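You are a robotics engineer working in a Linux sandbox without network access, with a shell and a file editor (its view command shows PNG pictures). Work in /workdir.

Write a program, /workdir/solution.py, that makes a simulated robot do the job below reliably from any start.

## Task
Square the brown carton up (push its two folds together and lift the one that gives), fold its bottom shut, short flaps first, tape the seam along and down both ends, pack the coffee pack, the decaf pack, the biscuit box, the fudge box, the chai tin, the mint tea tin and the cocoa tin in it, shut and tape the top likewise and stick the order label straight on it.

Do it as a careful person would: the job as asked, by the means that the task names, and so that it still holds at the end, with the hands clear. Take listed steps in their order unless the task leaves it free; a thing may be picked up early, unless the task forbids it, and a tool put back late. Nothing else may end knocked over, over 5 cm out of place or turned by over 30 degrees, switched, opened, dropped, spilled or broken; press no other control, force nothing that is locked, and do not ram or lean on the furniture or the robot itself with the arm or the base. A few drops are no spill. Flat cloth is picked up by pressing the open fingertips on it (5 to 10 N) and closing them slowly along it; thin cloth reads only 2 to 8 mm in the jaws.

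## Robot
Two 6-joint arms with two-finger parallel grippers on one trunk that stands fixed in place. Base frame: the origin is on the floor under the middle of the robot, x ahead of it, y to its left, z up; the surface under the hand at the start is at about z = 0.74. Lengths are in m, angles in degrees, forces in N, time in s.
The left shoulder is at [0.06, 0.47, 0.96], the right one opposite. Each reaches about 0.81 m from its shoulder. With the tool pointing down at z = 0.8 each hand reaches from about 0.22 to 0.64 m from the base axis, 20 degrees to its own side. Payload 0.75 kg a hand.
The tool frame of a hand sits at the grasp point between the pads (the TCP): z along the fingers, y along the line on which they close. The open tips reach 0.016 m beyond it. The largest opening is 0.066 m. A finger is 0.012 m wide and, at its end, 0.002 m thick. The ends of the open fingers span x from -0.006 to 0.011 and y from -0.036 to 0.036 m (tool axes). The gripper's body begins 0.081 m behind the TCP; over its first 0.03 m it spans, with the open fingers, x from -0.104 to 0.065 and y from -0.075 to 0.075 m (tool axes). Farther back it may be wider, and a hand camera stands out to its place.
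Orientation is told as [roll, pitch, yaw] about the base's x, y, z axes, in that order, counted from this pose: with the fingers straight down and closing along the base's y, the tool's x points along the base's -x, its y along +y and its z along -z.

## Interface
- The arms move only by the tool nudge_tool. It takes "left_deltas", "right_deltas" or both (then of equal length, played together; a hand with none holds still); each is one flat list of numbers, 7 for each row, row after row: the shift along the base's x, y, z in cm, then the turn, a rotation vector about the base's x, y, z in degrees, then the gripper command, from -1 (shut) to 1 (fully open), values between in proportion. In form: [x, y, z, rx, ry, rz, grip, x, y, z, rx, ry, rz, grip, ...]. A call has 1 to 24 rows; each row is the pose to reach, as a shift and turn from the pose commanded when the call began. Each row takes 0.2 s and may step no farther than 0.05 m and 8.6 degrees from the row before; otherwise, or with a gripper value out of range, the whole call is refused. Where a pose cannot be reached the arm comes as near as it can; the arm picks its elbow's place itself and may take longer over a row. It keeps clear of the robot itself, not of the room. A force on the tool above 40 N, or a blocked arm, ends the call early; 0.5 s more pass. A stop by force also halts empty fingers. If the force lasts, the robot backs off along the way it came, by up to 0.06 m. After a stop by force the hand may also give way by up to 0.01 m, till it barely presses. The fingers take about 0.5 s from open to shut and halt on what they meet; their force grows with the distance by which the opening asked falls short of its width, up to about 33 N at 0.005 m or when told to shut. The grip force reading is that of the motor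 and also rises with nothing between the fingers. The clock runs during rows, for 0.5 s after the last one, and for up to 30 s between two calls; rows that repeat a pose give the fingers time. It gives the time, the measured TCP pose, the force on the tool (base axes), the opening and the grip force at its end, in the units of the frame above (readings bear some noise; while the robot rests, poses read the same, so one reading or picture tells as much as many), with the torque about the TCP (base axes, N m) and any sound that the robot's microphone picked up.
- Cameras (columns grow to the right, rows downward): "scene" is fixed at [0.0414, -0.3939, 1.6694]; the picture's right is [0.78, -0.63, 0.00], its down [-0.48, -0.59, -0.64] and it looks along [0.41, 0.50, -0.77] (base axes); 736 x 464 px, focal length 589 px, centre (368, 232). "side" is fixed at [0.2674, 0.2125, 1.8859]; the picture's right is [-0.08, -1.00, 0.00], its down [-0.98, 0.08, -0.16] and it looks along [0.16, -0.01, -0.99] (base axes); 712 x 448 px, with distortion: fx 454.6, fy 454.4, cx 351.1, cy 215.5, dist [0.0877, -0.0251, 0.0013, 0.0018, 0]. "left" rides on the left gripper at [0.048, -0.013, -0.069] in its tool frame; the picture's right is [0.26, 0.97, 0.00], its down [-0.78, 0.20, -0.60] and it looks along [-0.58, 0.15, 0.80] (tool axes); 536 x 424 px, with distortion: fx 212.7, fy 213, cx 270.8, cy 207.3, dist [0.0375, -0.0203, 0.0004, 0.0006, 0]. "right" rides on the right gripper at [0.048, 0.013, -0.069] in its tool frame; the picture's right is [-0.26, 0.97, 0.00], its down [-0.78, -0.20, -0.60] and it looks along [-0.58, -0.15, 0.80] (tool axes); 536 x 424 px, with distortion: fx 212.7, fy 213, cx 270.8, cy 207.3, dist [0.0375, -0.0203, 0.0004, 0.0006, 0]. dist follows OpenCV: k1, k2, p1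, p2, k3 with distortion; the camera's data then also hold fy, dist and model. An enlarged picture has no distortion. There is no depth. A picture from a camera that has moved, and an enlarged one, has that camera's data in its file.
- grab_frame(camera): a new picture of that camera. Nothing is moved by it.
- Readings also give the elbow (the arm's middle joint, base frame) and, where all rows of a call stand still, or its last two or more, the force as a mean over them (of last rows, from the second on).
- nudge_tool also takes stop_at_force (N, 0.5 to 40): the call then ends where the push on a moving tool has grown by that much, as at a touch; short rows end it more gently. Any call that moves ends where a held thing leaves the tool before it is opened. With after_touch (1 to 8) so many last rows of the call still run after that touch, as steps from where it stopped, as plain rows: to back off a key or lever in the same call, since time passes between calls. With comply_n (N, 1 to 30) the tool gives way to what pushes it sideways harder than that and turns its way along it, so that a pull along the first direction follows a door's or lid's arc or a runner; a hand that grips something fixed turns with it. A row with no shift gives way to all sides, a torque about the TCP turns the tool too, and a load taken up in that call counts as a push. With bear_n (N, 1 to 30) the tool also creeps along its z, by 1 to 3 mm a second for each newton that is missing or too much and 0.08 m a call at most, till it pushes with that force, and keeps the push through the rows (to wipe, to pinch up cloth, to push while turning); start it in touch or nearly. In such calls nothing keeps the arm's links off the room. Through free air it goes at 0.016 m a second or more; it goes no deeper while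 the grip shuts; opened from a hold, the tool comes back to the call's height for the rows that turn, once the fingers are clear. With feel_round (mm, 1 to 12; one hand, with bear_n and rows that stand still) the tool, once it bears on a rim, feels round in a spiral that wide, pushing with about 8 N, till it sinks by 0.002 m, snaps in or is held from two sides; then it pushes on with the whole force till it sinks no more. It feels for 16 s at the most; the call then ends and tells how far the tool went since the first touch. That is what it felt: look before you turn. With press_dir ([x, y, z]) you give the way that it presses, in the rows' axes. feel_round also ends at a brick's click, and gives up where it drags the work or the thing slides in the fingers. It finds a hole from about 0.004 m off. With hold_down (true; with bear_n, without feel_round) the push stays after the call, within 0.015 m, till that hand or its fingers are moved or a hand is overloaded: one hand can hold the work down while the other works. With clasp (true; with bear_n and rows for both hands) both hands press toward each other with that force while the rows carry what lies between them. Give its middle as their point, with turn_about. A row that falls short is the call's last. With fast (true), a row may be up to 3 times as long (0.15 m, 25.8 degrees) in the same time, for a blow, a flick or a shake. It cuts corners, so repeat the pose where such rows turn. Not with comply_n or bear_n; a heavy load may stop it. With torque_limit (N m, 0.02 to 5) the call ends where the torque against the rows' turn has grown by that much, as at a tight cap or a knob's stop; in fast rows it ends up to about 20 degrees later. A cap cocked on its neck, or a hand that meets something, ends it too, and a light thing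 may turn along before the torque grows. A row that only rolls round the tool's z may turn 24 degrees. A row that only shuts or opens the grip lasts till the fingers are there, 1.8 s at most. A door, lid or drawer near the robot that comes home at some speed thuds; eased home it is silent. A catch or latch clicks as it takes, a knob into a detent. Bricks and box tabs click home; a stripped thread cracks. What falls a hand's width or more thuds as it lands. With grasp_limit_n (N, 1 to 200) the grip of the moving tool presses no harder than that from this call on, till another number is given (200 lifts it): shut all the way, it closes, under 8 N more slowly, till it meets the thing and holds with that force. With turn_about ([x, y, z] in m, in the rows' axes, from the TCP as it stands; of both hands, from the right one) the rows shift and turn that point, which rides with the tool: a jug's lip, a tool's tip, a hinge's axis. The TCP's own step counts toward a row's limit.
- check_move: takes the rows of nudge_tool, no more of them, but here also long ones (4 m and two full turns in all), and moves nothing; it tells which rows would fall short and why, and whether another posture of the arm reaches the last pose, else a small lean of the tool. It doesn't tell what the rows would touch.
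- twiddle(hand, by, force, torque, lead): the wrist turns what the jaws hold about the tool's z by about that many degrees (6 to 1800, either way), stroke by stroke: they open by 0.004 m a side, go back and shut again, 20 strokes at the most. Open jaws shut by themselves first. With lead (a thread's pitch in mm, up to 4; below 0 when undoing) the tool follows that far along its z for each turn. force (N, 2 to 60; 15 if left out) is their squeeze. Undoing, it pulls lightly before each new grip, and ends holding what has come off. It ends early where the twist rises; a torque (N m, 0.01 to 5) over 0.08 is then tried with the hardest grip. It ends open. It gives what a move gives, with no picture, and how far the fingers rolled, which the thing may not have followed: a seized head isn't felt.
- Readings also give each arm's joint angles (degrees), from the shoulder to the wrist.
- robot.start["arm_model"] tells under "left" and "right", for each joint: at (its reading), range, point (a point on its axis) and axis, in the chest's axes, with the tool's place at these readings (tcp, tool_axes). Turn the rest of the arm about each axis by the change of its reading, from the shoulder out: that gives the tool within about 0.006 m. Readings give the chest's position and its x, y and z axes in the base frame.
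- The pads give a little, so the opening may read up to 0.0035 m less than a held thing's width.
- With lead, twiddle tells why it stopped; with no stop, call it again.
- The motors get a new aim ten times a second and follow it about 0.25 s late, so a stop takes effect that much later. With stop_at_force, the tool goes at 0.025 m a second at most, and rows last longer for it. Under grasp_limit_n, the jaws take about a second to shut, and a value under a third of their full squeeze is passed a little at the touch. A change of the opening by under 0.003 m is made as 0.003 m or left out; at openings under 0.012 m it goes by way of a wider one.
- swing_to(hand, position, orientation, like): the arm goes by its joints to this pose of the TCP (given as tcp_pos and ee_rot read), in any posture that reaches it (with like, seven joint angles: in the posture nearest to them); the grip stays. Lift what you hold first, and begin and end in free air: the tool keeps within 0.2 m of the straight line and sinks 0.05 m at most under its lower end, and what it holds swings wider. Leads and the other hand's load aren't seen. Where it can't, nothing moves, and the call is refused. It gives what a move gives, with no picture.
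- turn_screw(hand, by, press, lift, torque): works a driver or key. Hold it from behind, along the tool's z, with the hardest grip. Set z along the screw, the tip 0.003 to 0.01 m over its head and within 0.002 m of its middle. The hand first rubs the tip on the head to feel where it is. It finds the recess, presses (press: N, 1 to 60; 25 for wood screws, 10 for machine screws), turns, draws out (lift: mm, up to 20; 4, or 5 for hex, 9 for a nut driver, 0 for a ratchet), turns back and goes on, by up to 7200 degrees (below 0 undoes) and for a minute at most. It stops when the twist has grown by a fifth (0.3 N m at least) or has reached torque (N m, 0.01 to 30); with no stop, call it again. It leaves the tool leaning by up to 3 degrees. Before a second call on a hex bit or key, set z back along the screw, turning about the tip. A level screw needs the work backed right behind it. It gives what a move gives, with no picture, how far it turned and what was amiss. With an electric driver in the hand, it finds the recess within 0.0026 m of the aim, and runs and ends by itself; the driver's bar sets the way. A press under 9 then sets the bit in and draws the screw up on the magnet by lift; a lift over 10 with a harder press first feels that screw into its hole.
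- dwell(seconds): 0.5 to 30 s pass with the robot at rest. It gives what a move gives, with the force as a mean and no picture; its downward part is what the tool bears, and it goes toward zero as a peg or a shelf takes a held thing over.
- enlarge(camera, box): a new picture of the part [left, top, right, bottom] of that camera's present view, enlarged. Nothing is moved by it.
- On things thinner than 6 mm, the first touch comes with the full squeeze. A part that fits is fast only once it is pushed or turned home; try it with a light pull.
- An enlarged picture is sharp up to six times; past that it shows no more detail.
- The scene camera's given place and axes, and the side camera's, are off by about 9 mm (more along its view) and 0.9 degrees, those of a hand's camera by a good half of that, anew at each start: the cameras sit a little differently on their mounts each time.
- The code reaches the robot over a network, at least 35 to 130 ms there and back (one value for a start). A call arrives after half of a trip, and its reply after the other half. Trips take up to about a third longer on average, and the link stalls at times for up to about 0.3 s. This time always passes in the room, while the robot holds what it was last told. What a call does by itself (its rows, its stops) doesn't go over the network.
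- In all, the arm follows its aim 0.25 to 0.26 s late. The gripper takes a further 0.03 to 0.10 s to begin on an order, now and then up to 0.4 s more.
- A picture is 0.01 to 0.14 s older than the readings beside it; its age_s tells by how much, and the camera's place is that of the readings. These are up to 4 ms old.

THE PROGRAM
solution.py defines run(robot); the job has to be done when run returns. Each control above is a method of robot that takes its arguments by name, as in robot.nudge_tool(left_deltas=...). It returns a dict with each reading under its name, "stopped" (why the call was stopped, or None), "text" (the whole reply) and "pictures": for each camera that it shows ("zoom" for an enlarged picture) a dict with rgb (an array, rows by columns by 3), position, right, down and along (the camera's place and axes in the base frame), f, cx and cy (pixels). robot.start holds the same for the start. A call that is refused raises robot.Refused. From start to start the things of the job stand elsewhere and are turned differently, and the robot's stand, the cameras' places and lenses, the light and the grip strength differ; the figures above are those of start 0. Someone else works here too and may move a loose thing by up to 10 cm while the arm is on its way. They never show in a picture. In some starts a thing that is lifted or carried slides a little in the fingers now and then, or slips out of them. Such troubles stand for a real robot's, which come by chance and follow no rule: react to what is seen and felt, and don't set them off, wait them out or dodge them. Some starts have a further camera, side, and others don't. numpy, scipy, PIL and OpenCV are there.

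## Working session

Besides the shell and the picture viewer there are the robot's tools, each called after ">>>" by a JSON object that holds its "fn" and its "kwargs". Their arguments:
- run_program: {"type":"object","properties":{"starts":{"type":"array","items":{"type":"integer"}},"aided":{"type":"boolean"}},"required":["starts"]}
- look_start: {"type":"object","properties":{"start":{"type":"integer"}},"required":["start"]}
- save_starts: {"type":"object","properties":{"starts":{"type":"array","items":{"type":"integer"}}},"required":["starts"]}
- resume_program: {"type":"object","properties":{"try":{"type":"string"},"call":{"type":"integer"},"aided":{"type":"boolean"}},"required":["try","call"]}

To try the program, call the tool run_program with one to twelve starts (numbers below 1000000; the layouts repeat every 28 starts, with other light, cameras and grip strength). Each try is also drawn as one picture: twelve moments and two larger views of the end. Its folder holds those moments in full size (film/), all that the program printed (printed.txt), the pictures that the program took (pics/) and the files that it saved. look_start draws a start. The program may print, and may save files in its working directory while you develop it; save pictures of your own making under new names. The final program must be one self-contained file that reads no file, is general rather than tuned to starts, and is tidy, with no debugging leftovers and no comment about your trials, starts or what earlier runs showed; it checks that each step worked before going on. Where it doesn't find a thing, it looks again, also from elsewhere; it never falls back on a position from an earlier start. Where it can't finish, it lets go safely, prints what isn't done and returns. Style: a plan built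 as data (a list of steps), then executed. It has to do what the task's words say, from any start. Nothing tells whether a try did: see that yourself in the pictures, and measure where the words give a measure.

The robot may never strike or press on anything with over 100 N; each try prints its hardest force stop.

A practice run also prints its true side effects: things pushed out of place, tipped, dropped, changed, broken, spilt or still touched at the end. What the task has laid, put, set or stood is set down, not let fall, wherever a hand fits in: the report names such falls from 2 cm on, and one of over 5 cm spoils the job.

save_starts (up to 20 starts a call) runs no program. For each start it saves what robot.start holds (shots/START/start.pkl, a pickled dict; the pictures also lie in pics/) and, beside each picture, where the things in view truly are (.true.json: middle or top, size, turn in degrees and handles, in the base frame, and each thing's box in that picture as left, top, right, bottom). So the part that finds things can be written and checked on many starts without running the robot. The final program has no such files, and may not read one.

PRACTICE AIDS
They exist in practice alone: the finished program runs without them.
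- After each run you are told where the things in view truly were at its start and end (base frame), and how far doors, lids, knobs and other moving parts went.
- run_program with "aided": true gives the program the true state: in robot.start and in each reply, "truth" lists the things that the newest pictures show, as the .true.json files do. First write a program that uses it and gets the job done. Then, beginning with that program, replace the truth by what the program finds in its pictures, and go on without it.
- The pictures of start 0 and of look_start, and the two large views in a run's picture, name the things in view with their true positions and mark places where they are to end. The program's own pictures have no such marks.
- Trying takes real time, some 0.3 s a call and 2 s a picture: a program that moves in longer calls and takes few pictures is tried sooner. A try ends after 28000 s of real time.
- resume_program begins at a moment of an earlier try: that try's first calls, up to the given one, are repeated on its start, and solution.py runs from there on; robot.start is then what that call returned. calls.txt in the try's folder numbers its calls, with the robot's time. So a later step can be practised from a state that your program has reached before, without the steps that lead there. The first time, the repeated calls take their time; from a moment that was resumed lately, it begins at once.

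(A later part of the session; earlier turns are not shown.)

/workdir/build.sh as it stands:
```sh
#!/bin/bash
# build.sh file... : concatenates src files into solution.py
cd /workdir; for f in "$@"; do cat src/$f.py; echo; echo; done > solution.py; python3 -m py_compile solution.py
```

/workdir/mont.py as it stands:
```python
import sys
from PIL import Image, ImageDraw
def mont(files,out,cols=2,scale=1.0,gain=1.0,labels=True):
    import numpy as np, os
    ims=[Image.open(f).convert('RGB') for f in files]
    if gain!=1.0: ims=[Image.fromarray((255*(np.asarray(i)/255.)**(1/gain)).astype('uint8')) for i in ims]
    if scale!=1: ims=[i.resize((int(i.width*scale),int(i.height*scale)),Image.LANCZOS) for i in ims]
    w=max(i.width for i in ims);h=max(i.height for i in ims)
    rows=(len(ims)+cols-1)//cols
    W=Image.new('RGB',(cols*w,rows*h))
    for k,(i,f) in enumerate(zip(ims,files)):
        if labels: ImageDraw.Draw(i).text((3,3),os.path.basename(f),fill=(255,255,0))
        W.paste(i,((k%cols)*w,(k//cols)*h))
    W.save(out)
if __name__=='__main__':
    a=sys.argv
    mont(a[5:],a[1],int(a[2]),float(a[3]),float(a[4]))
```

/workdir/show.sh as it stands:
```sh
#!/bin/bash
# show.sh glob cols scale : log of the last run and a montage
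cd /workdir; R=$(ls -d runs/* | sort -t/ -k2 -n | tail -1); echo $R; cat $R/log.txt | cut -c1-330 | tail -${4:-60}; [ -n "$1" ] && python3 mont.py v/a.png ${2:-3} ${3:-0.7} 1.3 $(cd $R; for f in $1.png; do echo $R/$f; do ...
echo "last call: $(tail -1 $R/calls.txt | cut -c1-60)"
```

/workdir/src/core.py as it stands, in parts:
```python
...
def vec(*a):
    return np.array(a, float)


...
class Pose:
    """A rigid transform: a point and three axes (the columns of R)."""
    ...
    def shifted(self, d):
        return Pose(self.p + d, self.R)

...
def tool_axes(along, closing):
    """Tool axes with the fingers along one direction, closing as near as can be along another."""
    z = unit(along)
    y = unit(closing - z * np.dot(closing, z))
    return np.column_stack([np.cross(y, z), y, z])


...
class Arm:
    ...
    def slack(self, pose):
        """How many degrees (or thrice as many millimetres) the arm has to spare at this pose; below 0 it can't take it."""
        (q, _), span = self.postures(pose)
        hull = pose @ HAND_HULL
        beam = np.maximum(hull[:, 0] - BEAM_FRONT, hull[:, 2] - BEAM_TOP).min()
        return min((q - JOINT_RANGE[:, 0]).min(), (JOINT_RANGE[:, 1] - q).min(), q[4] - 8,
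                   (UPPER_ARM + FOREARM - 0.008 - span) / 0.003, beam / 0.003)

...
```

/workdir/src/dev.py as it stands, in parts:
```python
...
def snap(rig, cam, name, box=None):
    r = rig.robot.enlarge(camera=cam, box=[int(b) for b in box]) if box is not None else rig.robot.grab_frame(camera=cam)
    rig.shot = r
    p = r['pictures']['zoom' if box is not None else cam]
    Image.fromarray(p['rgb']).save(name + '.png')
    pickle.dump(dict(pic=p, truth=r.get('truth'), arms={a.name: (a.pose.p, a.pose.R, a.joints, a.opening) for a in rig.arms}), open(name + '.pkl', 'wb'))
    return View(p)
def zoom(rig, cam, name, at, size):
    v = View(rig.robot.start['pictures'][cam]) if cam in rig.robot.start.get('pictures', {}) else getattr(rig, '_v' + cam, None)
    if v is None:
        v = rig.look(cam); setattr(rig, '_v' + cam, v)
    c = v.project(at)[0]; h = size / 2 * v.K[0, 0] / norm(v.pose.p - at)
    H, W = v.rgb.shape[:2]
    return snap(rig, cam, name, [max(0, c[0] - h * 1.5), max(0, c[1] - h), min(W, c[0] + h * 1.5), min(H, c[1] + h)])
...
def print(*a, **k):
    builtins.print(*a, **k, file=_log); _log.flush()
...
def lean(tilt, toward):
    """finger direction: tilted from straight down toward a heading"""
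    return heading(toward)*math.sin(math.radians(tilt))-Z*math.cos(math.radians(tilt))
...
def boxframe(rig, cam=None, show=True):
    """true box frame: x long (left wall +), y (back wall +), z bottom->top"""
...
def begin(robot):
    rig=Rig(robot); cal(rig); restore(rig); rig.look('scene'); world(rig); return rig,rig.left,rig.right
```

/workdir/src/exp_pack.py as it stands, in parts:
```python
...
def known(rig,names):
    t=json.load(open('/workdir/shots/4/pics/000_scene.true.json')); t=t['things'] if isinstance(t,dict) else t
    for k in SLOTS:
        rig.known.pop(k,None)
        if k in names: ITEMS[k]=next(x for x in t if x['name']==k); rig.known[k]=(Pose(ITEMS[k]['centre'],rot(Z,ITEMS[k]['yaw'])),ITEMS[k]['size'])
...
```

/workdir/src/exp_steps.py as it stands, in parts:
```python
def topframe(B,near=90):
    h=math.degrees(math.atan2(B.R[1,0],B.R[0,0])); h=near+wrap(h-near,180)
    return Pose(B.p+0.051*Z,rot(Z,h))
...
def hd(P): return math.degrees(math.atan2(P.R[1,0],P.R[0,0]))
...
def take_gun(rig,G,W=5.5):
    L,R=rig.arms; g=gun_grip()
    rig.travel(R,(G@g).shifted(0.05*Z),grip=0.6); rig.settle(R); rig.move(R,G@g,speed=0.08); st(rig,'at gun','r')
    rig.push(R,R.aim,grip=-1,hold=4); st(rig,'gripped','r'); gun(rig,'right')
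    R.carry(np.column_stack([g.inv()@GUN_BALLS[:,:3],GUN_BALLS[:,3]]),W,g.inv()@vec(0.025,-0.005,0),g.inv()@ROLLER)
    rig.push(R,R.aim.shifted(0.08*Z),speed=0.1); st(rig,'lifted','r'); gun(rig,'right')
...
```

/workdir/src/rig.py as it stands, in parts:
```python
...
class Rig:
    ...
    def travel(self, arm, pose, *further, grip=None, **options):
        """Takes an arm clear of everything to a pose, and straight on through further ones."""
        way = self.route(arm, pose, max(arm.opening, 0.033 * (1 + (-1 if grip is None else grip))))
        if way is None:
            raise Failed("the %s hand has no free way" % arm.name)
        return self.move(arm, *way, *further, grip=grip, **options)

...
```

```bash
cd /workdir && cat src/see.py
```

```text
# ---------------------------------------------------------------- pictures

TABLE = 0.74


class View:
    """A picture with the camera that took it."""

    def __init__(self, data, arm=None):
        self.rgb = np.ascontiguousarray(data["rgb"])
        R = np.column_stack([data["right"], data["down"], data["along"]])
        self.pose = self.told = Pose(data["position"], Rotation.from_matrix(R).as_matrix())
        self.K = np.array([[data["f"], 0, data["cx"]], [0, data.get("fy", data["f"]), data["cy"]], [0, 0, 1.0]])
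        self.dist = np.array(data.get("dist", np.zeros(5)), float)
        self.size = np.array(self.rgb.shape[1::-1])
        self.clear = np.ones(self.rgb.shape[:2], bool)
        self.arm, self.masks = arm, {}
        if arm:
            self.joints = arm.joints
            self.in_hand = arm.told.inv() @ self.told
            self.tool = arm.chain(arm.joints)[2].inv() @ arm.told
            self.place()

    def place(self):
        """Puts a hand camera where the arm's calibration says it was."""
        arm = self.arm
        self.pose = arm.chain(self.joints + arm.offsets)[2] @ self.tool @ arm.lens @ self.in_hand

    def grey(self):
        """Samples of the table's colour."""
        grid = np.array([[x, y, TABLE] for x in np.arange(0.3, 0.62, 0.01) for y in np.arange(-0.6, 0.6, 0.01)])
        rgb = self.at(self.rgb, self.project(grid[self.sees(grid)])).astype(float)
        return rgb[(rgb.min(1) > 0.75 * rgb.max(1)) & (rgb.max(1) > 45)]

    def balance(self, grey):
        """Scales the colours so that the table is 1 in each."""
        self.light = cv2.GaussianBlur((self.rgb / grey).astype(np.float32), (0, 0), 0.7)
        self.hsv = cv2.cvtColor(self.light, cv2.COLOR_RGB2HSV)

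    def at(self, picture, pixels):
        px = np.clip(pixels.astype(int), 0, self.size - 1)
        return picture[px[:, 1], px[:, 0]]

    def sees(self, points, margin=2):
        c, px = self.pose.inv() @ points, self.project(points)
        ahead = c[:, 2] > 0.55 * np.hypot(c[:, 0], c[:, 1]) + 0.01
        return ahead & np.all((px > margin) & (px < self.size - margin), 1) & self.at(self.clear, px)

    def project(self, points):
        c = self.pose.inv() @ np.atleast_2d(points)
        depth = np.maximum(c[:, 2], 1e-3)
        x, y = c[:, 0] / depth, c[:, 1] / depth
        k1, k2, p1, p2, k3 = self.dist
        r2 = np.minimum(x * x + y * y, 3.0)
        g = 1 + r2 * (k1 + r2 * (k2 + r2 * k3))
        u = x * g + 2 * p1 * x * y + p2 * (r2 + 2 * x * x)
        v = y * g + 2 * p2 * x * y + p1 * (r2 + 2 * y * y)
        return np.column_stack([u * self.K[0, 0] + self.K[0, 2], v * self.K[1, 1] + self.K[1, 2]])

    def sights(self, pixels):
        """The directions of pixels, in the camera's axes."""
        if not len(pixels):
            return np.zeros((0, 3))
        n = cv2.undistortPoints(np.asarray(pixels, float).reshape(-1, 1, 2), self.K, self.dist).reshape(-1, 2)
        return units(np.column_stack([n, np.ones(len(n))]))

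    def on_level(self, pixels, z):
        d = self.sights(pixels) @ self.pose.R.T
        return self.pose.p + d * ((z - self.pose.p[2]) / np.minimum(d[:, 2], -1e-3))[:, None]


def units(v):
    return v / np.linalg.norm(v, axis=-1, keepdims=True)


class Colour:
    """A hue with the saturation and brightness (the table's is 1) that go with it."""

    def __init__(self, hue, spread, saturation, brightness=(0.15, 9.0), tint=None):
        self.hue, self.spread, self.saturation, self.brightness = hue, spread, saturation, brightness
        rgb = cv2.cvtColor(np.float32([[[hue, 1, 1]]]), cv2.COLOR_HSV2RGB)[0, 0]
        self.tint = np.float32(unit(rgb - rgb.mean()) if tint is None else tint)

    def mask(self, view):
        if self not in view.masks:
            h, s, v = cv2.split(view.hsv)
            view.masks[self] = ((np.abs(wrap(h - self.hue)) <= self.spread) & (s >= self.saturation[0]) & (s <= self.saturation[1])
                                & (v >= self.brightness[0]) & (v <= self.brightness[1]))
        return view.masks[self]


CARD = Colour(32, 11, (0.24, 0.66))
TAPE = Colour(31, 10, (0.62, 1))
RED = Colour(3, 11, (0.5, 1))
BLACK = Colour(0, 180, (0, 0.4), (0, 0.55), tint=-np.ones(3) / 6)
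WHITE = Colour(0, 180, (0, 0.25), (1.15, 9), tint=np.ones(3) / 6)

# ---------------------------------------------------------------- shapes


def block(size, at=(0, 0, 0), rounded=0.0):
    """The corners of a block that stands on the point given."""
    signs = np.array([[a, b, c] for a in (-1, 1) for b in (-1, 1) for c in (-1, 1)])
    cuts = 0.586 * rounded * (1 - np.eye(3)) if rounded else np.zeros((1, 3))
    return np.vstack([signs * (np.array(size) / 2 - cut) for cut in cuts]) + at + Z * size[2] / 2


def drum(radius, height, at):
    return np.array([heading(a) * radius + Z * z for a in range(0, 360, 15) for z in (0, height)]) + at


def edges_of(points):
    """The edges of a convex body: for each, its two ends and the normals of its two faces."""
    hull = ConvexHull(points)
    normal = hull.equations[:, :3]
    return np.array([[*points[np.delete(corners, k)], normal[i], normal[j]]
                     for i, corners in enumerate(hull.simplices) for k, j in enumerate(hull.neighbors[i])
                     if i < j and normal[i] @ normal[j] < 0.999])


def border(a, b, face, outward):
    """The free edge of a thin sheet."""
    return [a, b, face, unit(0.05 * outward - face)]


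class Thing:
    """A rigid thing of coloured parts, [(colour, edges), ...]; it is searched for by blocks, [(colour, size, foot), ...]."""

    def __init__(self, name, parts, blocks, period=180):
        self.name, self.parts, self.blocks, self.period = name, parts, blocks, period
        self.size, self.pose = vec(*blocks[0][1]), None

    def stand(self, x, y, yaw):
        self.pose = Pose(vec(x, y, TABLE), rot(Z, yaw))

    @property
    def yaw(self):
        return math.degrees(math.atan2(self.pose.R[1, 0], self.pose.R[0, 0]))

    @property
    def place(self):
        return vec(*self.pose.p[:2], self.yaw)


def pack(name, size, colour, rounded=0.0):
    return Thing(name, [(colour, edges_of(block(size, rounded=rounded)))], [(colour, size, (0, 0, 0))])


def tin(name, colour):
    shape = np.vstack([block((0.0454, 0.0454, 0.001)), block((0.0474, 0.0474, 0.0001), (0, 0, 0.0357))])
    return Thing(name, [(colour, edges_of(shape))], [(colour, (0.048, 0.048, 0.036), (0, 0, 0))], 90)


def goods():
    return [pack("coffee pack", (0.095, 0.048, 0.034), BLACK, 0.006),
            pack("decaf pack", (0.095, 0.048, 0.034), Colour(223, 14, (0.42, 1)), 0.0065),
            pack("biscuit box", (0.1, 0.045, 0.03), Colour(43, 7, (0.62, 1))),
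            pack("fudge box", (0.075, 0.045, 0.028), Colour(338, 12, (0.28, 0.8))),
            tin("chai tin", Colour(3, 11, (0.36, 1))),
            tin("mint tea tin", Colour(115, 30, (0.22, 1))),
            tin("cocoa tin", Colour(22, 7, (0.55, 1)))]


def flat_carton():
    """The flat carton about its middle: the flaps' edges lie along y, the folds along x."""
    edges = [border(vec(0.137 * s, -0.202, 0.0138), vec(0.137 * s, 0.032, 0.0138), Z, s * X) for s in (-1, 1)]
    for y, low, high in ((-0.204, 0.006, 0.0138), (0.203, 0.0005, 0.008)):
        edges += [[vec(-0.045, y, z), vec(0.045, y, z), face, Y * np.sign(y)] for z, face in ((low, -Z), (high, Z))]
        edges += [[vec(0.055 * s, y - 0.001 * np.sign(y), z), vec(0.128 * s, y - 0.001 * np.sign(y), z), face, Y * np.sign(y)]
                  for s in (-1, 1) for z, face in ((low, -Z), (high, Z))]
    return Thing("flat carton", [(CARD, np.array(edges))], [(CARD, (0.272, 0.407, 0.004), (0, 0, 0.006))])


def tape_gun():
    """The gun lying on its side, about the middle of its outline: x runs from the handle to the roller."""
    handle, roll = (RED, (0.1305, 0.022, 0.03), (-0.08825, -0.017, 0.014)), (0.036, 0.0085, 0.005)
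    return Thing("tape gun", [(RED, edges_of(block(*handle[1:], 0.006))), (TAPE, edges_of(drum(0.054, 0.048, roll)))],
                 [handle, (RED, (0.06, 0.06, 0.002), (*roll[:2], 0.052))], 360)


def order_label():
    size, foot = (0.114, 0.076, 0.0002), (0, 0, 0.075)
    return Thing("order label", [(WHITE, edges_of(block(size, foot)))], [(WHITE, size, foot)])


# ---------------------------------------------------------------- fitting


def solve(misses, x, sigma, soft, rounds=4, likely=None):
    """Makes the misses small, paying little heed to those well over `soft`; x keeps within about sigma of what is likely."""
    likely, x = x if likely is None else likely, np.array(x, float)
    for _ in range(rounds):
        r = misses(x)
        J = np.column_stack([(misses(x + 1e-3 * step) - r) / 1e-3 for step in np.diag(sigma)])
        weight = 0.25 / (soft ** 2 + r ** 2)
        step = np.linalg.solve(J.T @ (J * weight[:, None]) + np.eye(len(x)), -J.T @ (weight * r) - (x - likely) / sigma)
        x += step * sigma
        if np.abs(step).max() < 0.003:
            break
    return x, misses(x)


def trace(view, thing, reach):
    """Finds a thing's outline within so many pixels of where it should be: rows of (sight, edge's start, edge's end)."""
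    found = [np.zeros((0, 3, 3))]
    eye = thing.pose.inv() @ view.pose.p
    for colour, edges in thing.parts:
        a, b, one, other = edges.transpose(1, 0, 2)
        rim = np.sum(one * (eye - a), 1) * np.sum(other * (eye - a), 1) < 0
        a, b, out = a[rim], b[rim], (one + other)[rim]
        across = units(np.cross(a - eye, b - eye))
        flip = (np.sum(across * out, 1) < 0)[:, None]
        a, b, across = np.where(flip, b, a), np.where(flip, a, b), np.where(flip, -across, across)
        length = view.K[0, 0] * np.linalg.norm(units(a - eye) - units(b - eye), axis=1)
        count = np.where(length < 3, 0, np.ceil(np.sqrt(length / 2))).astype(int)
        if not count.sum():
            continue
        which = np.repeat(np.arange(len(a)), count)
        points = a[which] + (b - a)[which] * np.concatenate([(np.arange(n) + 1) / (n + 1) for n in count])[:, None]
        px = view.project(thing.pose @ points)
        normal = units(view.project(thing.pose @ (points + 1e-4 * across[which])) - px + 1e-9)
        steps = np.arange(-reach - 3, reach + 3.1, 0.5)
        line = np.float32(px[:, None] + steps[:, None] * normal[:, None] - 0.5)
        tint = cv2.remap(view.light, line[..., 0], line[..., 1], cv2.INTER_LINEAR) @ colour.tint
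        fall = np.minimum(tint[:, 3:-9], tint[:, 1:-11] + 0.05) - np.maximum(tint[:, 9:-3], tint[:, 12:])
        best, rows = 6 + np.argmax(fall * (1 - 0.2 * np.abs(steps[6:-6]) / reach), 1), np.arange(len(px))
        near = tint[rows[:, None], best[:, None] + np.arange(-4, 5)]
        slope = np.maximum(-np.diff(near, axis=1), 0) ** 2 + 1e-12
        px = px + normal * (steps[best] + slope @ np.arange(-1.75, 1.8, 0.5) / slope.sum(1))[:, None]
        own = colour.mask(view)
        ok = (view.sees(thing.pose @ points, 5) & (fall[rows, best - 6] > 0.045) & view.at(view.clear, px + 3 * normal)
              & (view.at(own, px - 1.5 * normal) | view.at(own, px - 2.5 * normal)))
        if colour is not BLACK:
            ok &= view.at(view.hsv[..., 2], px + 3 * normal) > 0.25
        found.append(np.stack([view.sights(px[ok]), a[which][ok], b[which][ok]], 1))
    return np.concatenate(found)


def off_edge(view, thing, traced):
    """By how many pixels traced points lie outside the thing's edges."""
    eye = thing.pose.inv() @ view.pose
    across = units(np.cross(traced[:, 1] - eye.p, traced[:, 2] - eye.p))
    return view.K[0, 0] * np.sum(across * (traced[:, 0] @ eye.R.T), 1)


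def paint(views, colour, heights, cells):
    """For places on the table: 1 where the views agree on a body of this colour between two heights, -1 where on none."""
    votes, weights = 0.0, 0.1
    for view in views:
        mask = cv2.morphologyEx(colour.mask(view).astype(np.uint8), cv2.MORPH_CLOSE, np.ones((5, 5))) > 0
        levels = [np.column_stack([cells, np.full(len(cells), TABLE + z)]) for z in heights]
        seen = np.array([view.sees(points) for points in levels])
        filled = np.all(~seen | [view.at(mask, view.project(points)) for points in levels], 0)
        steep = np.maximum(units(view.pose.p - levels[0])[:, 2], 0) ** 2
        weight = steep * np.where(filled, seen.mean(0), 1.0)
        votes, weights = votes + weight * (2.0 * filled - 1), weights + weight
    return votes / weights


def search(views, thing, area, avoid=(), cell=0.004):
    """The likeliest place (x, y, yaw) of a thing within an area (two corners), and how well it fits, from 0 to 1."""
    reach = max(norm(np.abs(foot[:2]) + np.array(size[:2]) / 2) for _, size, foot in thing.blocks) + 0.015
    half = math.ceil(reach / cell)
    xs, ys = (np.arange(low - half * cell, high + half * cell, cell) for low, high in zip(*area))
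    cells = np.stack(np.meshgrid(xs, ys, indexing="ij"), -1)
    maps = [np.float32(paint(views, colour, (foot[2] + 0.25 * size[2], foot[2] + size[2]), cells.reshape(-1, 2))).reshape(cells.shape[:2])
            for colour, size, foot in thing.blocks]
    free = np.ones(cells.shape[:2], bool)
    for at, radius in avoid:
        free &= np.linalg.norm(cells - at[:2], axis=-1) > radius
    local = np.stack(np.meshgrid(*[np.arange(-half, half + 1) * cell] * 2, indexing="ij"), -1)
    best = (None, -1.0)
    for yaw in np.arange(-thing.period / 2, thing.period / 2, min(15.0, 0.6 / reach)):
        fit = 0.0
        for (_, size, foot), painted in zip(thing.blocks, maps):
            beyond = (np.abs(local @ rot(Z, yaw)[:2, :2] - foot[:2]) - np.array(size[:2]) / 2).max(-1)
            core, ring = (beyond < 0) & (beyond > -0.03), (beyond > 0.002) & (beyond < 0.012)
            fit = fit + cv2.filter2D(painted, -1, np.float32(core / core.sum() - ring / ring.sum()), borderType=cv2.BORDER_CONSTANT)
        fit = np.where(free, fit / 2 / len(maps), -1)[half:-half, half:-half]
        i, j = np.unravel_index(np.argmax(fit), fit.shape)
        if fit[i, j] > best[1]:
            best = (vec(*cells[i + half, j + half], yaw), float(fit[i, j]))
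    return best


def refine(views, thing):
    """Fits a thing's place to its outline; gives how many points of the outline fit."""
    for reach, soft in ((9, 3.0), (5, 1.2), (3, 0.6)):
        traces = [(view, thing, trace(view, thing, reach)) for view in views]
        traces = [t for t in traces if len(t[2]) > 2]
        if not traces:
            return 0

        def misses(place):
            thing.stand(*place)
            return np.concatenate([off_edge(*t) for t in traces])
        left = solve(misses, thing.place, vec(0.05, 0.05, 10), soft)[1]
    return int(np.sum(np.abs(left) < 1.5))
```

```bash
cd /workdir && sed -i "s/rig.push(R,R.aim,grip=-1,hold=4); st(rig,'gripped','r'); gun(rig,'right')/rig.push(R,R.aim,grip=-1,hold=4,grasp_limit_n=200); st(rig,'gripped','r'); gun(rig,'right')/" src/exp_steps.py && ./build.sh core see calib rig dev exp_steps exp_pack exp_close exp_tape exp && cat runs/099_start4/log.txt | cut -c1-250
```

```text
    B(395,-49,792) hd-21.5 up(0,0,100) phi89.1 res0.7 backB=90 backT=90 frontT=90 rightB=90 rightT=90
at gun t=871.5 | r s(1,-3,-4) p(365,-549,769) e(1,2,0) r0.6 F(-2,1,5) o52.4
gripped t=873.1 | r s(1,-3,-4) p(366,-550,768) e(1,1,-1) r0.5 F(-4,2,2) o21.7
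      gun (413,-526,769) 9.0 0 model (414,-525,768) (0,0,9)
  >> t=875.3 stopped in row 4 (right hand): the held thing left the tool; the commanded pose is now the measured one
STOP t=875.3 | l s(3,-4,4) p(341,-16,857) e(0,0,0) r0.0 F(0,0,3) o65.7 | r s(1,-3,-4) p(366,-552,855) e(0,0,0) r0.0 F(-2,2,0) o0.0
    box ([0.365, -0.13, 0.792], 158.0, 90) backB=90.0 backT=89.5 backW=90.9 frontT=89.5 rightT=89.7 rightW=89.1
```

>>> {"fn": "resume_program", "kwargs": {"try": "098_start4", "call": 515, "aided": true}}

```text
start 4: the program ran to its end; ended at 955 s after 54 calls; force stops 0; side effects: none; picture: runs/100_start4/film.png
truly, at the start (base frame, m): brown carton middle [0.4, -0.085, 0.742], turned -90.0 degrees; coffee pack middle [0.304, 0.172, 0.757], turned -114.0 degrees; brown carton inside top [0.355, -0.085, 0.828], turned -90.0 degrees; decaf pack middle [0.42, 0.333, 0.757], turned 74.0 degrees; biscuit box middle [0.461, 0.151, 0.755], turned 24.0 degrees; fudge box middle [0.603, -0.041, 0.754], turned -148.0 degrees; chai tin middle [0.575, 0.096, 0.758], turned 164.0 degrees; mint tea tin middle [0.5, 0.245, 0.758], turned 106.0 degrees; cocoa tin middle [0.618, 0.211, 0.758], turned 14.0 degrees; order label middle [0.645, -0.47, 0.815], turned -90.0 degrees; brown carton left bottom flap middle [0.31, -0.05, 0.749], turned to 0.0 degrees (shut 90.0, open 0.0); brown carton front bottom flap middle [0.306, -0.085, 0.742], turned to 0.0 degrees (shut 90.0, open 0.0); brown carton left wall middle [0.4, -0.05, 0.749], turned to 2.0 degrees (shut 90.0, open 0.0); brown carton back bottom flap middle [0.306, -0.255, 0.752], turned to 0.0 degrees (shut 90.0, open 0.0); brown carton back wall middle [0.4, -0.255, 0.752], turned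 to 178.0 degrees (shut 90.0, open 0.0); brown carton left top flap middle [0.49, -0.05, 0.749], turned to 0.0 degrees (shut 90.0, open 0.0)
truly, at the end (base frame, m): brown carton middle [0.364, -0.13, 0.792], turned 158.0 degrees; fudge box middle [0.433, -0.118, 0.761], turned -15.0 degrees; chai tin middle [0.457, -0.067, 0.765], turned 159.0 degrees; mint tea tin middle [0.392, -0.052, 0.761], turned -18.0 degrees; order label middle [0.645, -0.47, 0.815], turned -90.0 degrees; red tape gun middle [0.416, -0.526, 0.769], turned 9.0 degrees; label feeder middle [0.671, -0.47, 0.777], turned -90.0 degrees; brown carton right top flap middle [0.322, -0.019, 0.839], turned to 90.0 degrees (shut 90.0, open 0.0); brown carton back wall middle [0.426, 0.032, 0.792], turned to 90.9 degrees (shut 90.0, open 0.0); brown carton back top flap middle [0.41, -0.008, 0.843], turned to 90.3 degrees (shut 90.0, open 0.0); brown carton right wall middle [0.282, -0.004, 0.792], turned to 89.1 degrees (shut 90.0, open 0.0); brown carton left wall middle [0.509, -0.093, 0.792], turned to 89.1 degrees (shut 90.0, open 0.0); brown carton left top flap middle [0.468, -0.078, 0.839], turned to 90.0 degrees (shut 90.0, open 0.0); brown carton front top flap middle [0.38, -0.09, 0.843], turned to 90.2 degrees (shut 90.0, open 0.0); brown carton left bottom flap middle [0.468, -0.078, 0.745], turned to 89.7 degrees (shut 90.0, open 0.0)
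truly, parts that move: brown carton left bottom flap turns from 90 (shut) to 0 (open) degrees: 0 at the start, 0 to 89.7 on the way, 89.7 at the end; brown carton front bottom flap turns from 90 (shut) to 0 (open) degrees: 0 at the start, 0 to 90 on the way, 90 at the end; brown carton left wall turns from 90 (shut) to 0 (open) degrees: 2 at the start, 2 to 89.1 on the way, 89.1 at the end; brown carton back bottom flap turns from 90 (shut) to 0 (open) degrees: 0 at the start, 0 to 0 on the way, 0 at the end; brown carton back wall turns from 90 (shut) to 0 (open) degrees: 178 at the start, 90.9 to 178 on the way, 90.9 at the end; brown carton left top flap turns from 90 (shut) to 0 (open) degrees: 0 at the start, 0 to 90 on the way, 90 at the end; brown carton right top flap turns from 90 (shut) to 0 (open) degrees: 90 at the start, 90 to 90 on the way, 90 at the end; brown carton back top flap turns from 90 (shut) to 0 (open) degrees: 90.3 at the start, 90.3 to 90.3 on the way, 90.3 at the end
```

```bash
cd /workdir && cat runs/100_start4/log.txt | cut -c1-250; tail -12 runs/100_start4/calls.txt | cut -c1-400; ls runs/100_start4; cat runs/100_start4/printed.txt | tail
```

```text
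    B(396,-49,792) hd-21.5 up(0,0,100) phi89.1 res0.7 backT=90 frontT=90 leftB=90 leftT=90 rightT=90
at gun t=871.5 | r s(1,-2,-3) p(365,-551,768) e(1,1,-1) r0.2 F(-2,1,5) o52.4
gripped t=873.1 | r s(1,-2,-3) p(366,-551,768) e(1,1,-1) r0.2 F(-2,0,0) o21.7
      gun (414,-526,769) 9.0 0 model (414,-526,768) (0,0,9)
lifted t=874.8 | r s(1,-2,-3) p(364,-551,851) e(-1,0,2) r0.2 F(-1,0,-9) o21.7
      gun (411,-526,852) 9.0 1 model (412,-526,851) (0,0,10)
  jp right (32,20,71,24,48,-52) (95,20,100,-67,50,52) min (32,9,71,-80,30,-64) max (101,34,106,34,67,55) slack 7
   behind roller (152,-4,-60) push (0,1,5) left e (-2,4,0) o21.7
   touch roller (133,0,-64) push (13,10,1) left e (-2,4,0) o21.7
    B(396,-49,792) hd-21.6 up(0,0,100) phi89.1 res0.7 backT=90 frontB=90 frontT=90 leftB=90 leftT=90 rightT=90
  >> t=890.2 heard: rip
   up roller (129,-3,-24) push (7,3,-4) left e (-2,4,0) o21.8
   over roller (120,2,11) push (5,10,2) left e (-2,4,0) o21.7
  >> t=893.6 heard: rip
   corner roller (130,-14,1) push (6,8,4) left e (-2,4,0) o21.7
  >> t=895.3 heard: rip, rip
   top 0.08 N9.0 roller (86,-3,10) push (3,7,6) left e (-2,4,0) o22.0
  >> t=897.0 heard: rip
   top 0.04 N10.9 roller (49,-6,9) push (1,0,10) left e (-2,4,0) o22.0
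    B(395,-49,792) hd-21.7 up(0,0,100) phi89.1 res0.7 backT=90 frontB=90 frontT=90 leftB=90 leftT=90 rightT=90
  >> t=903.8 heard: rip
   top 0.00 N10.1 roller (7,-8,8) push (1,-3,8) left e (-1,-1,2) o22.0
  >> t=905.5 heard: rip
   top -0.04 N10.9 roller (-34,-6,8) push (2,-6,6) left e (-1,-1,2) o22.0
  >> t=907.1 heard: rip
   top -0.08 N12.8 roller (-71,-9,7) push (4,-6,9) left e (-1,-1,2) o22.0
  >> t=908.6 heard: rip
   top -0.12 N13.1 roller (-108,-9,7) push (5,-5,8) left e (-1,-1,2) o22.0
   end roller (-108,-9,7) push (5,-5,8) left e (-1,-1,2) o22.0
    B(395,-49,792) hd-21.7 up(0,0,100) phi89.1 res0.7 backT=90 frontB=90 frontT=90 leftB=90 leftT=90 rightT=90
   off roller (-137,-1,5) push (2,-3,4) left e (-1,-1,2) o21.7
   off roller (-143,1,-10) push (4,-6,3) left e (-1,-1,2) o21.7
  >> t=913.2 heard: rip
   wall roller (-135,1,-13) push (-11,7,0) left e (-5,-3,2) o21.7
  >> t=914.7 heard: rip, snap, rip
   down roller (-134,2,-56) push (-8,1,5) left e (-5,-4,2) o21.8
   cut 38 roller (-133,-1,-62) push (-7,8,-2) left e (-5,-3,2) o21.8
   cut 44 roller (-133,-3,-61) push (-7,9,-2) left e (-5,-3,2) o21.8
   cut 50 roller (-134,-2,-58) push (-7,8,0) left e (-5,-3,2) o21.8
   away roller (-163,-1,25) push (0,2,-4) left e (-5,-3,2) o21.8
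  >> t=924.6 heard: snap
above t=942.1 | r s(-2,-2,-9) p(365,-552,782) e(0,0,1) r0.2 F(3,-2,-9) o21.7
down t=943.3 | r s(-2,-2,-9) p(363,-551,768) e(-2,0,-1) r0.7 F(-6,2,14) o21.7
      gun (416,-526,769) 9.0 0 model (410,-526,838) (1,1,9)
up t=945.7 | r s(1,-2,-9) p(361,-551,838) e(-3,1,-1) r1.3 F(4,-3,-4) o52.6
    B(395,-49,792) hd-21.6 up(0,0,100) phi89.1 res0.7 backT=90 frontT=90 leftT=90 rightT=90
{'name': 'order label', 'centre': [0.645, -0.47, 0.815], 'size': [0.076, 0.114, 0.0], 'yaw': -90.0, 'tilt': 0, 'foot_top_z': [0.814, 0.816]}
  >> t=954.4 right hand out of reach, approached as far as the arm can: row 10 (row 10: joint 4 at its end (1 is at the shoulder); short by 0.009 m and 3.0 degrees)
STOP t=954.4 | l s(2,-4,-1) p(300,300,1011) e(0,0,0) r0.0 F(4,-4,0) o65.7 | r s(1,-2,-9) p(492,-477,862) e(0,0,0) r0.0 F(-4,-1,5) o52.6
    box ([0.364, -0.13, 0.792], 158.0, 90) backT=90.3 backW=90.9 frontT=90.2 leftB=89.7 leftT=90.0 leftW=89.1 rightT=90.0 rightW=89.1
558 941.1 s nudge_tool
559 942.1 s nudge_tool
560 943.3 s nudge_tool
561 944.6 s nudge_tool
562 945.7 s nudge_tool
563 945.8 s grab_frame
564 947.7 s nudge_tool
565 951.0 s nudge_tool
566 951.1 s enlarge
567 951.5 s enlarge
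568 954.4 s nudge_tool
569 954.6 s grab_frame
a0.pkl
a0.png
a1.pkl
a1.png
a2.pkl
a2.png
a3.pkl
a3.png
a9.pkl
a9.png
calls.txt
film
film.png
log.txt
pics
printed.txt
reads.pkl
solution.py
```

View /workdir/runs/100_start4/film.png

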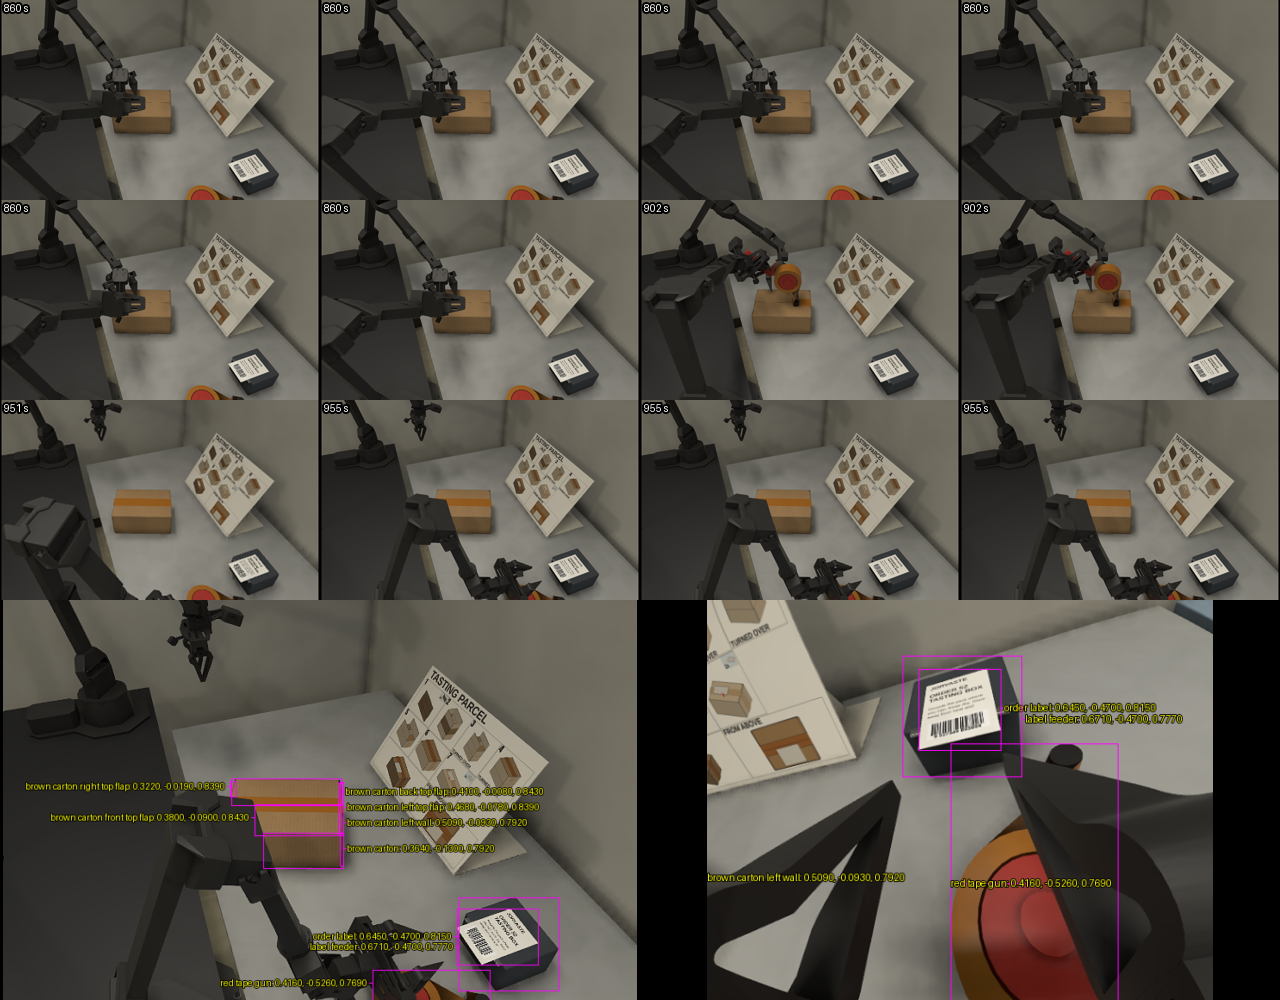

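```bash
cd /workdir && ./show.sh 'a[0-3]' 2 0.9 1
```

```text
runs/100_start4
    box ([0.364, -0.13, 0.792], 158.0, 90) backT=90.3 backW=90.9 frontT=90.2 leftB=89.7 leftT=90.0 leftW=89.1 rightT=90.0 rightW=89.1
last call: 569 954.6 s grab_frame
```

View /workdir/v/a.png

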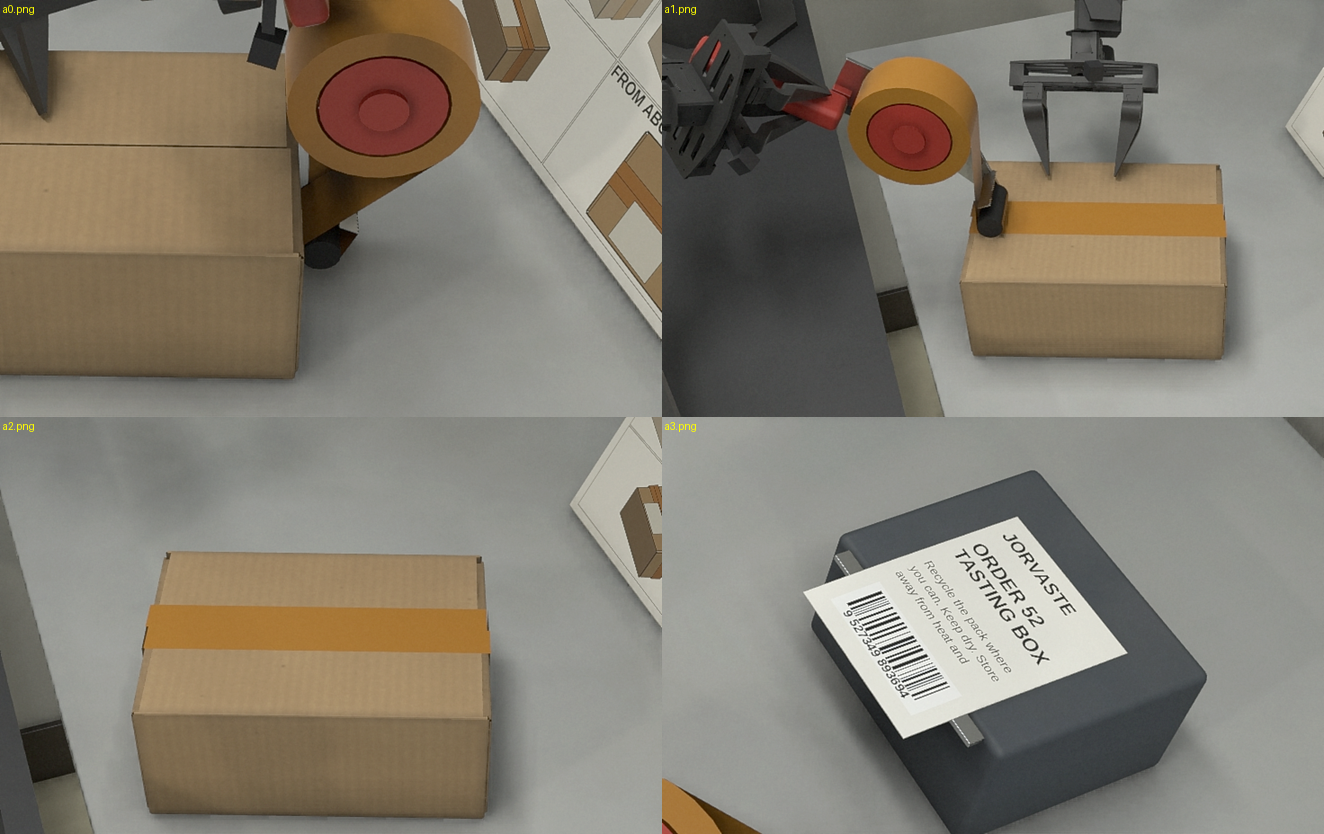

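```bash
cd /workdir && cat > src/exp.py <<'E'
START=4
def experiment(robot):
    rig,L,R=begin(robot); known(rig,[])
    B=boxframe(rig,'scene'); rig.box=(B,(0.25,0.18,0.11)); T=topframe(B,0).shifted(0.002*Z)
    zoom(rig,'scene','a0',vec(0.68,-0.17,0.82),0.16)
    for a,p,d in ((R,T@vec(-0.16,-0.12,0.02),lean(50,hd(T)+70)),(L,T@vec(0.19,0.12,0.02),lean(50,hd(T)-110))):
        P=max((Pose(p,tool_axes(d,np.cross(d,Z)*g)) for g in (1,-1)),key=a.slack); print(a.slack(P))
        rig.travel(a,P,grip=1); snap(rig,a.name,'a1' if a is R else 'a2')
    rig.travel(R,Pose(vec(0.5,-0.47,0.89),tool_axes(lean(30,0),-Y))) if R.slack(Pose(vec(0.5,-0.47,0.89),tool_axes(lean(30,0),-Y)))>0 else rig.travel(R,Pose(vec(0.5,-0.47,0.89),tool_axes(lean(30,0),Y)))
    snap(rig,'right','a3')
E
./build.sh core see calib rig dev exp_steps exp_pack exp_close exp_tape exp
```

```text
(no output)
```

>>> {"fn": "resume_program", "kwargs": {"try": "100_start4", "call": 565, "aided": true}}

```text
start 4: the program ran to its end; ended at 967 s after 10 calls; force stops 0; side effects: none; picture: runs/101_start4/film.png
truly, at the start (base frame, m): brown carton middle [0.4, -0.085, 0.742], turned -90.0 degrees; coffee pack middle [0.304, 0.172, 0.757], turned -114.0 degrees; brown carton inside top [0.355, -0.085, 0.828], turned -90.0 degrees; decaf pack middle [0.42, 0.333, 0.757], turned 74.0 degrees; biscuit box middle [0.461, 0.151, 0.755], turned 24.0 degrees; fudge box middle [0.603, -0.041, 0.754], turned -148.0 degrees; chai tin middle [0.575, 0.096, 0.758], turned 164.0 degrees; mint tea tin middle [0.5, 0.245, 0.758], turned 106.0 degrees; cocoa tin middle [0.618, 0.211, 0.758], turned 14.0 degrees; order label middle [0.645, -0.47, 0.815], turned -90.0 degrees; brown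 carton left bottom flap middle [0.31, -0.05, 0.749], turned to 0.0 degrees (shut 90.0, open 0.0); brown carton front bottom flap middle [0.306, -0.085, 0.742], turned to 0.0 degrees (shut 90.0, open 0.0); brown carton left wall middle [0.4, -0.05, 0.749], turned to 2.0 degrees (shut 90.0, open 0.0); brown carton back bottom flap middle [0.306, -0.255, 0.752], turned to 0.0 degrees (shut 90.0, open 0.0); brown carton back wall middle [0.4, -0.255, 0.752], turned to 178.0 degrees (shut 90.0, open 0.0); brown carton left top flap middle [0.49, -0.05, 0.749], turned to 0.0 degrees (shut 90.0, open 0.0)
truly, at the end (base frame, m): brown carton middle [0.365, -0.13, 0.792], turned 158.0 degrees; fudge box middle [0.433, -0.117, 0.761], turned -15.0 degrees; chai tin middle [0.457, -0.067, 0.765], turned 159.0 degrees; mint tea tin middle [0.392, -0.052, 0.761], turned -18.0 degrees; order label middle [0.645, -0.47, 0.815], turned -90.0 degrees; brown carton back wall middle [0.426, 0.033, 0.792], turned to 90.9 degrees (shut 90.0, open 0.0); brown carton back top flap middle [0.41, -0.008, 0.843], turned to 90.3 degrees (shut 90.0, open 0.0); brown carton right wall middle [0.282, -0.004, 0.792], turned to 89.1 degrees (shut 90.0, open 0.0); brown carton right top flap middle [0.322, -0.019, 0.839], turned to 90.0 degrees (shut 90.0, open 0.0); brown carton left top flap middle [0.468, -0.078, 0.839], turned to 90.0 degrees (shut 90.0, open 0.0); brown carton left wall middle [0.509, -0.093, 0.792], turned to 89.1 degrees (shut 90.0, open 0.0); brown carton front top flap middle [0.38, -0.09, 0.843], turned to 90.2 degrees (shut 90.0, open 0.0); brown carton left bottom flap middle [0.468, -0.078, 0.745], turned to 89.7 degrees (shut 90.0, open 0.0); brown carton front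 bottom flap middle [0.38, -0.09, 0.742], turned to 90.0 degrees (shut 90.0, open 0.0); carton leaflet middle [0.789, -0.07, 0.873], turned -90.0 degrees
truly, parts that move: brown carton left bottom flap turns from 90 (shut) to 0 (open) degrees: 0 at the start, 0 to 89.7 on the way, 89.7 at the end; brown carton front bottom flap turns from 90 (shut) to 0 (open) degrees: 0 at the start, 0 to 90 on the way, 90 at the end; brown carton left wall turns from 90 (shut) to 0 (open) degrees: 2 at the start, 2 to 89.1 on the way, 89.1 at the end; brown carton back bottom flap turns from 90 (shut) to 0 (open) degrees: 0 at the start, 0 to 0 on the way, 0 at the end; brown carton back wall turns from 90 (shut) to 0 (open) degrees: 178 at the start, 90.9 to 178 on the way, 90.9 at the end; brown carton left top flap turns from 90 (shut) to 0 (open) degrees: 0 at the start, 0 to 90 on the way, 90 at the end; brown carton right top flap turns from 90 (shut) to 0 (open) degrees: 90 at the start, 90 to 90 on the way, 90 at the end; brown carton back top flap turns from 90 (shut) to 0 (open) degrees: 90.3 at the start, 90.3 to 90.3 on the way, 90.3 at the end
```

```bash
cd /workdir && ./show.sh 'a[0-3]' 2 1.0 10
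```

```text
runs/101_start4
no state 206.858
    B(396,-48,792) hd-21.5 up(0,0,100) phi89.1 res0.3 backT=90 frontT=90 leftT=90 rightT=90
1.2600026371846207
-51.16705980706911
  >> t=966.7 left hand out of reach, approached as far as the arm can: row 11 (row 11: joint 2 at its end (1 is at the shoulder); short by 0.036 m and 1.0 degrees)
STOP t=966.7 | l s(0,0,0) p(487,66,862) e(0,0,0) r0.0 F(4,-2,1) o65.7 | r s(-3,4,3) p(205,-106,861) e(0,0,0) r0.0 F(0,-2,1) o65.7
    box ([0.365, -0.13, 0.792], 158.0, 90) backT=90.3 backW=90.9 frontB=90.0 frontT=90.2 leftB=89.7 leftT=90.0 leftW=89.1 rightT=90.0 rightW=89.1
last call: 575 966.9 s grab_frame
```

View /workdir/v/a.png

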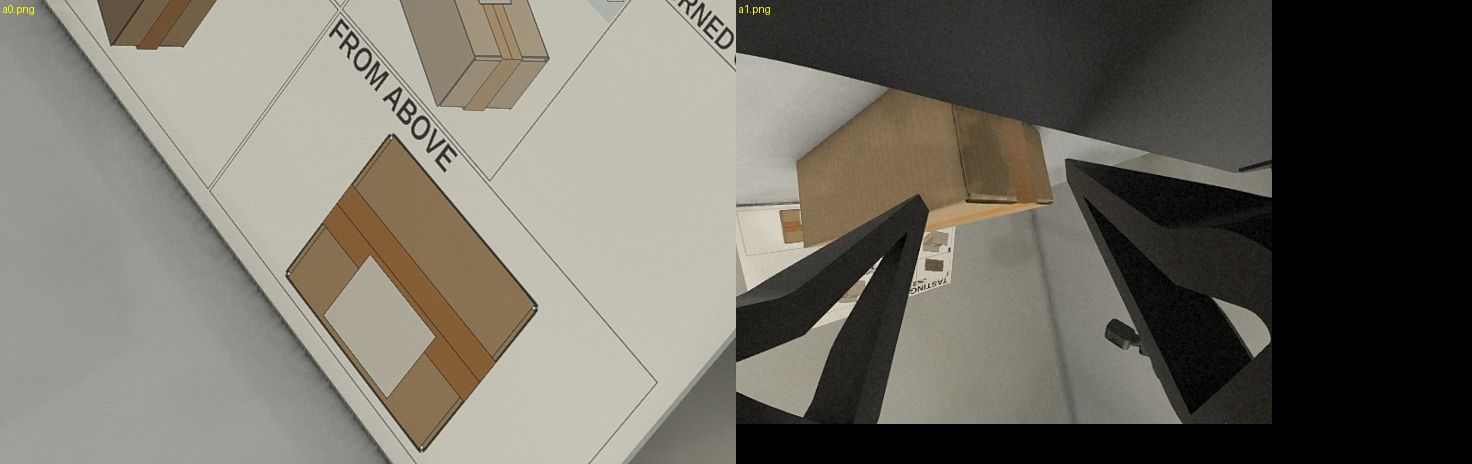

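```bash
cd /workdir && python3 -c "
from PIL import Image
im=Image.open('runs/101_start4/a1.png').crop((190,90,340,230)).resize((900,840),Image.BICUBIC).rotate(180); im.point(lambda v:min(255,int(v*1.5))).save('v/a.png')"; ls runs/100_start4/film; sed -n 515,569p runs/100_start4/calls.txt | tr '\n' ';'
```

```text
00_860s.png
01_860s.png
02_860s.png
03_860s.png
04_860s.png
05_860s.png
06_902s.png
07_902s.png
08_951s.png
09_955s.png
10_955s.png
11_955s.png
515 859.8 s grab_frame;516 860.0 s grab_frame;517 860.2 s grab_frame;518 864.8 s nudge_tool;519 869.2 s nudge_tool;520 870.0 s nudge_tool;521 871.5 s nudge_tool;522 873.1 s nudge_tool;523 873.3 s grab_frame;524 874.8 s nudge_tool;525 874.9 s grab_frame;526 880.0 s nudge_tool;527 885.1 s nudge_tool;528 886.7 s nudge_tool;529 888.4 s nudge_tool;530 888.5 s enlarge;531 890.2 s nudge_tool;532 892.1 s nudge_tool;533 893.6 s nudge_tool;534 895.3 s nudge_tool;535 897.0 s nudge_tool;536 900.2 s nudge_tool;537 901.9 s nudge_tool;538 902.0 s grab_frame;539 903.8 s nudge_tool;540 905.5 s nudge_tool;541 907.1 s nudge_tool;542 908.6 s nudge_tool;543 908.7 s enlarge;544 910.8 s nudge_tool;545 911.8 s nudge_tool;546 913.2 s nudge_tool;547 914.7 s nudge_tool;548 916.2 s nudge_tool;549 917.2 s nudge_tool;550 918.3 s nudge_tool;551 919.7 s nudge_tool;552 924.6 s nudge_tool;553 929.3 s nudge_tool;554 934.0 s nudge_tool;555 938.4 s nudge_tool;556 939.5 s nudge_tool;557 940.3 s nudge_tool;558 941.1 s nudge_tool;559 942.1 s nudge_tool;560 943.3 s nudge_tool;561 944.6 s nudge_tool;562 945.7 s nudge_tool;563 945.8 s grab_frame;564 947.7 s nudge_tool;565 951.0 s nudge_tool;566 951.1 s enlarge;567 951.5 s enlarge;568 954.4 s nudge_tool;569 954.6 s grab_frame;
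```

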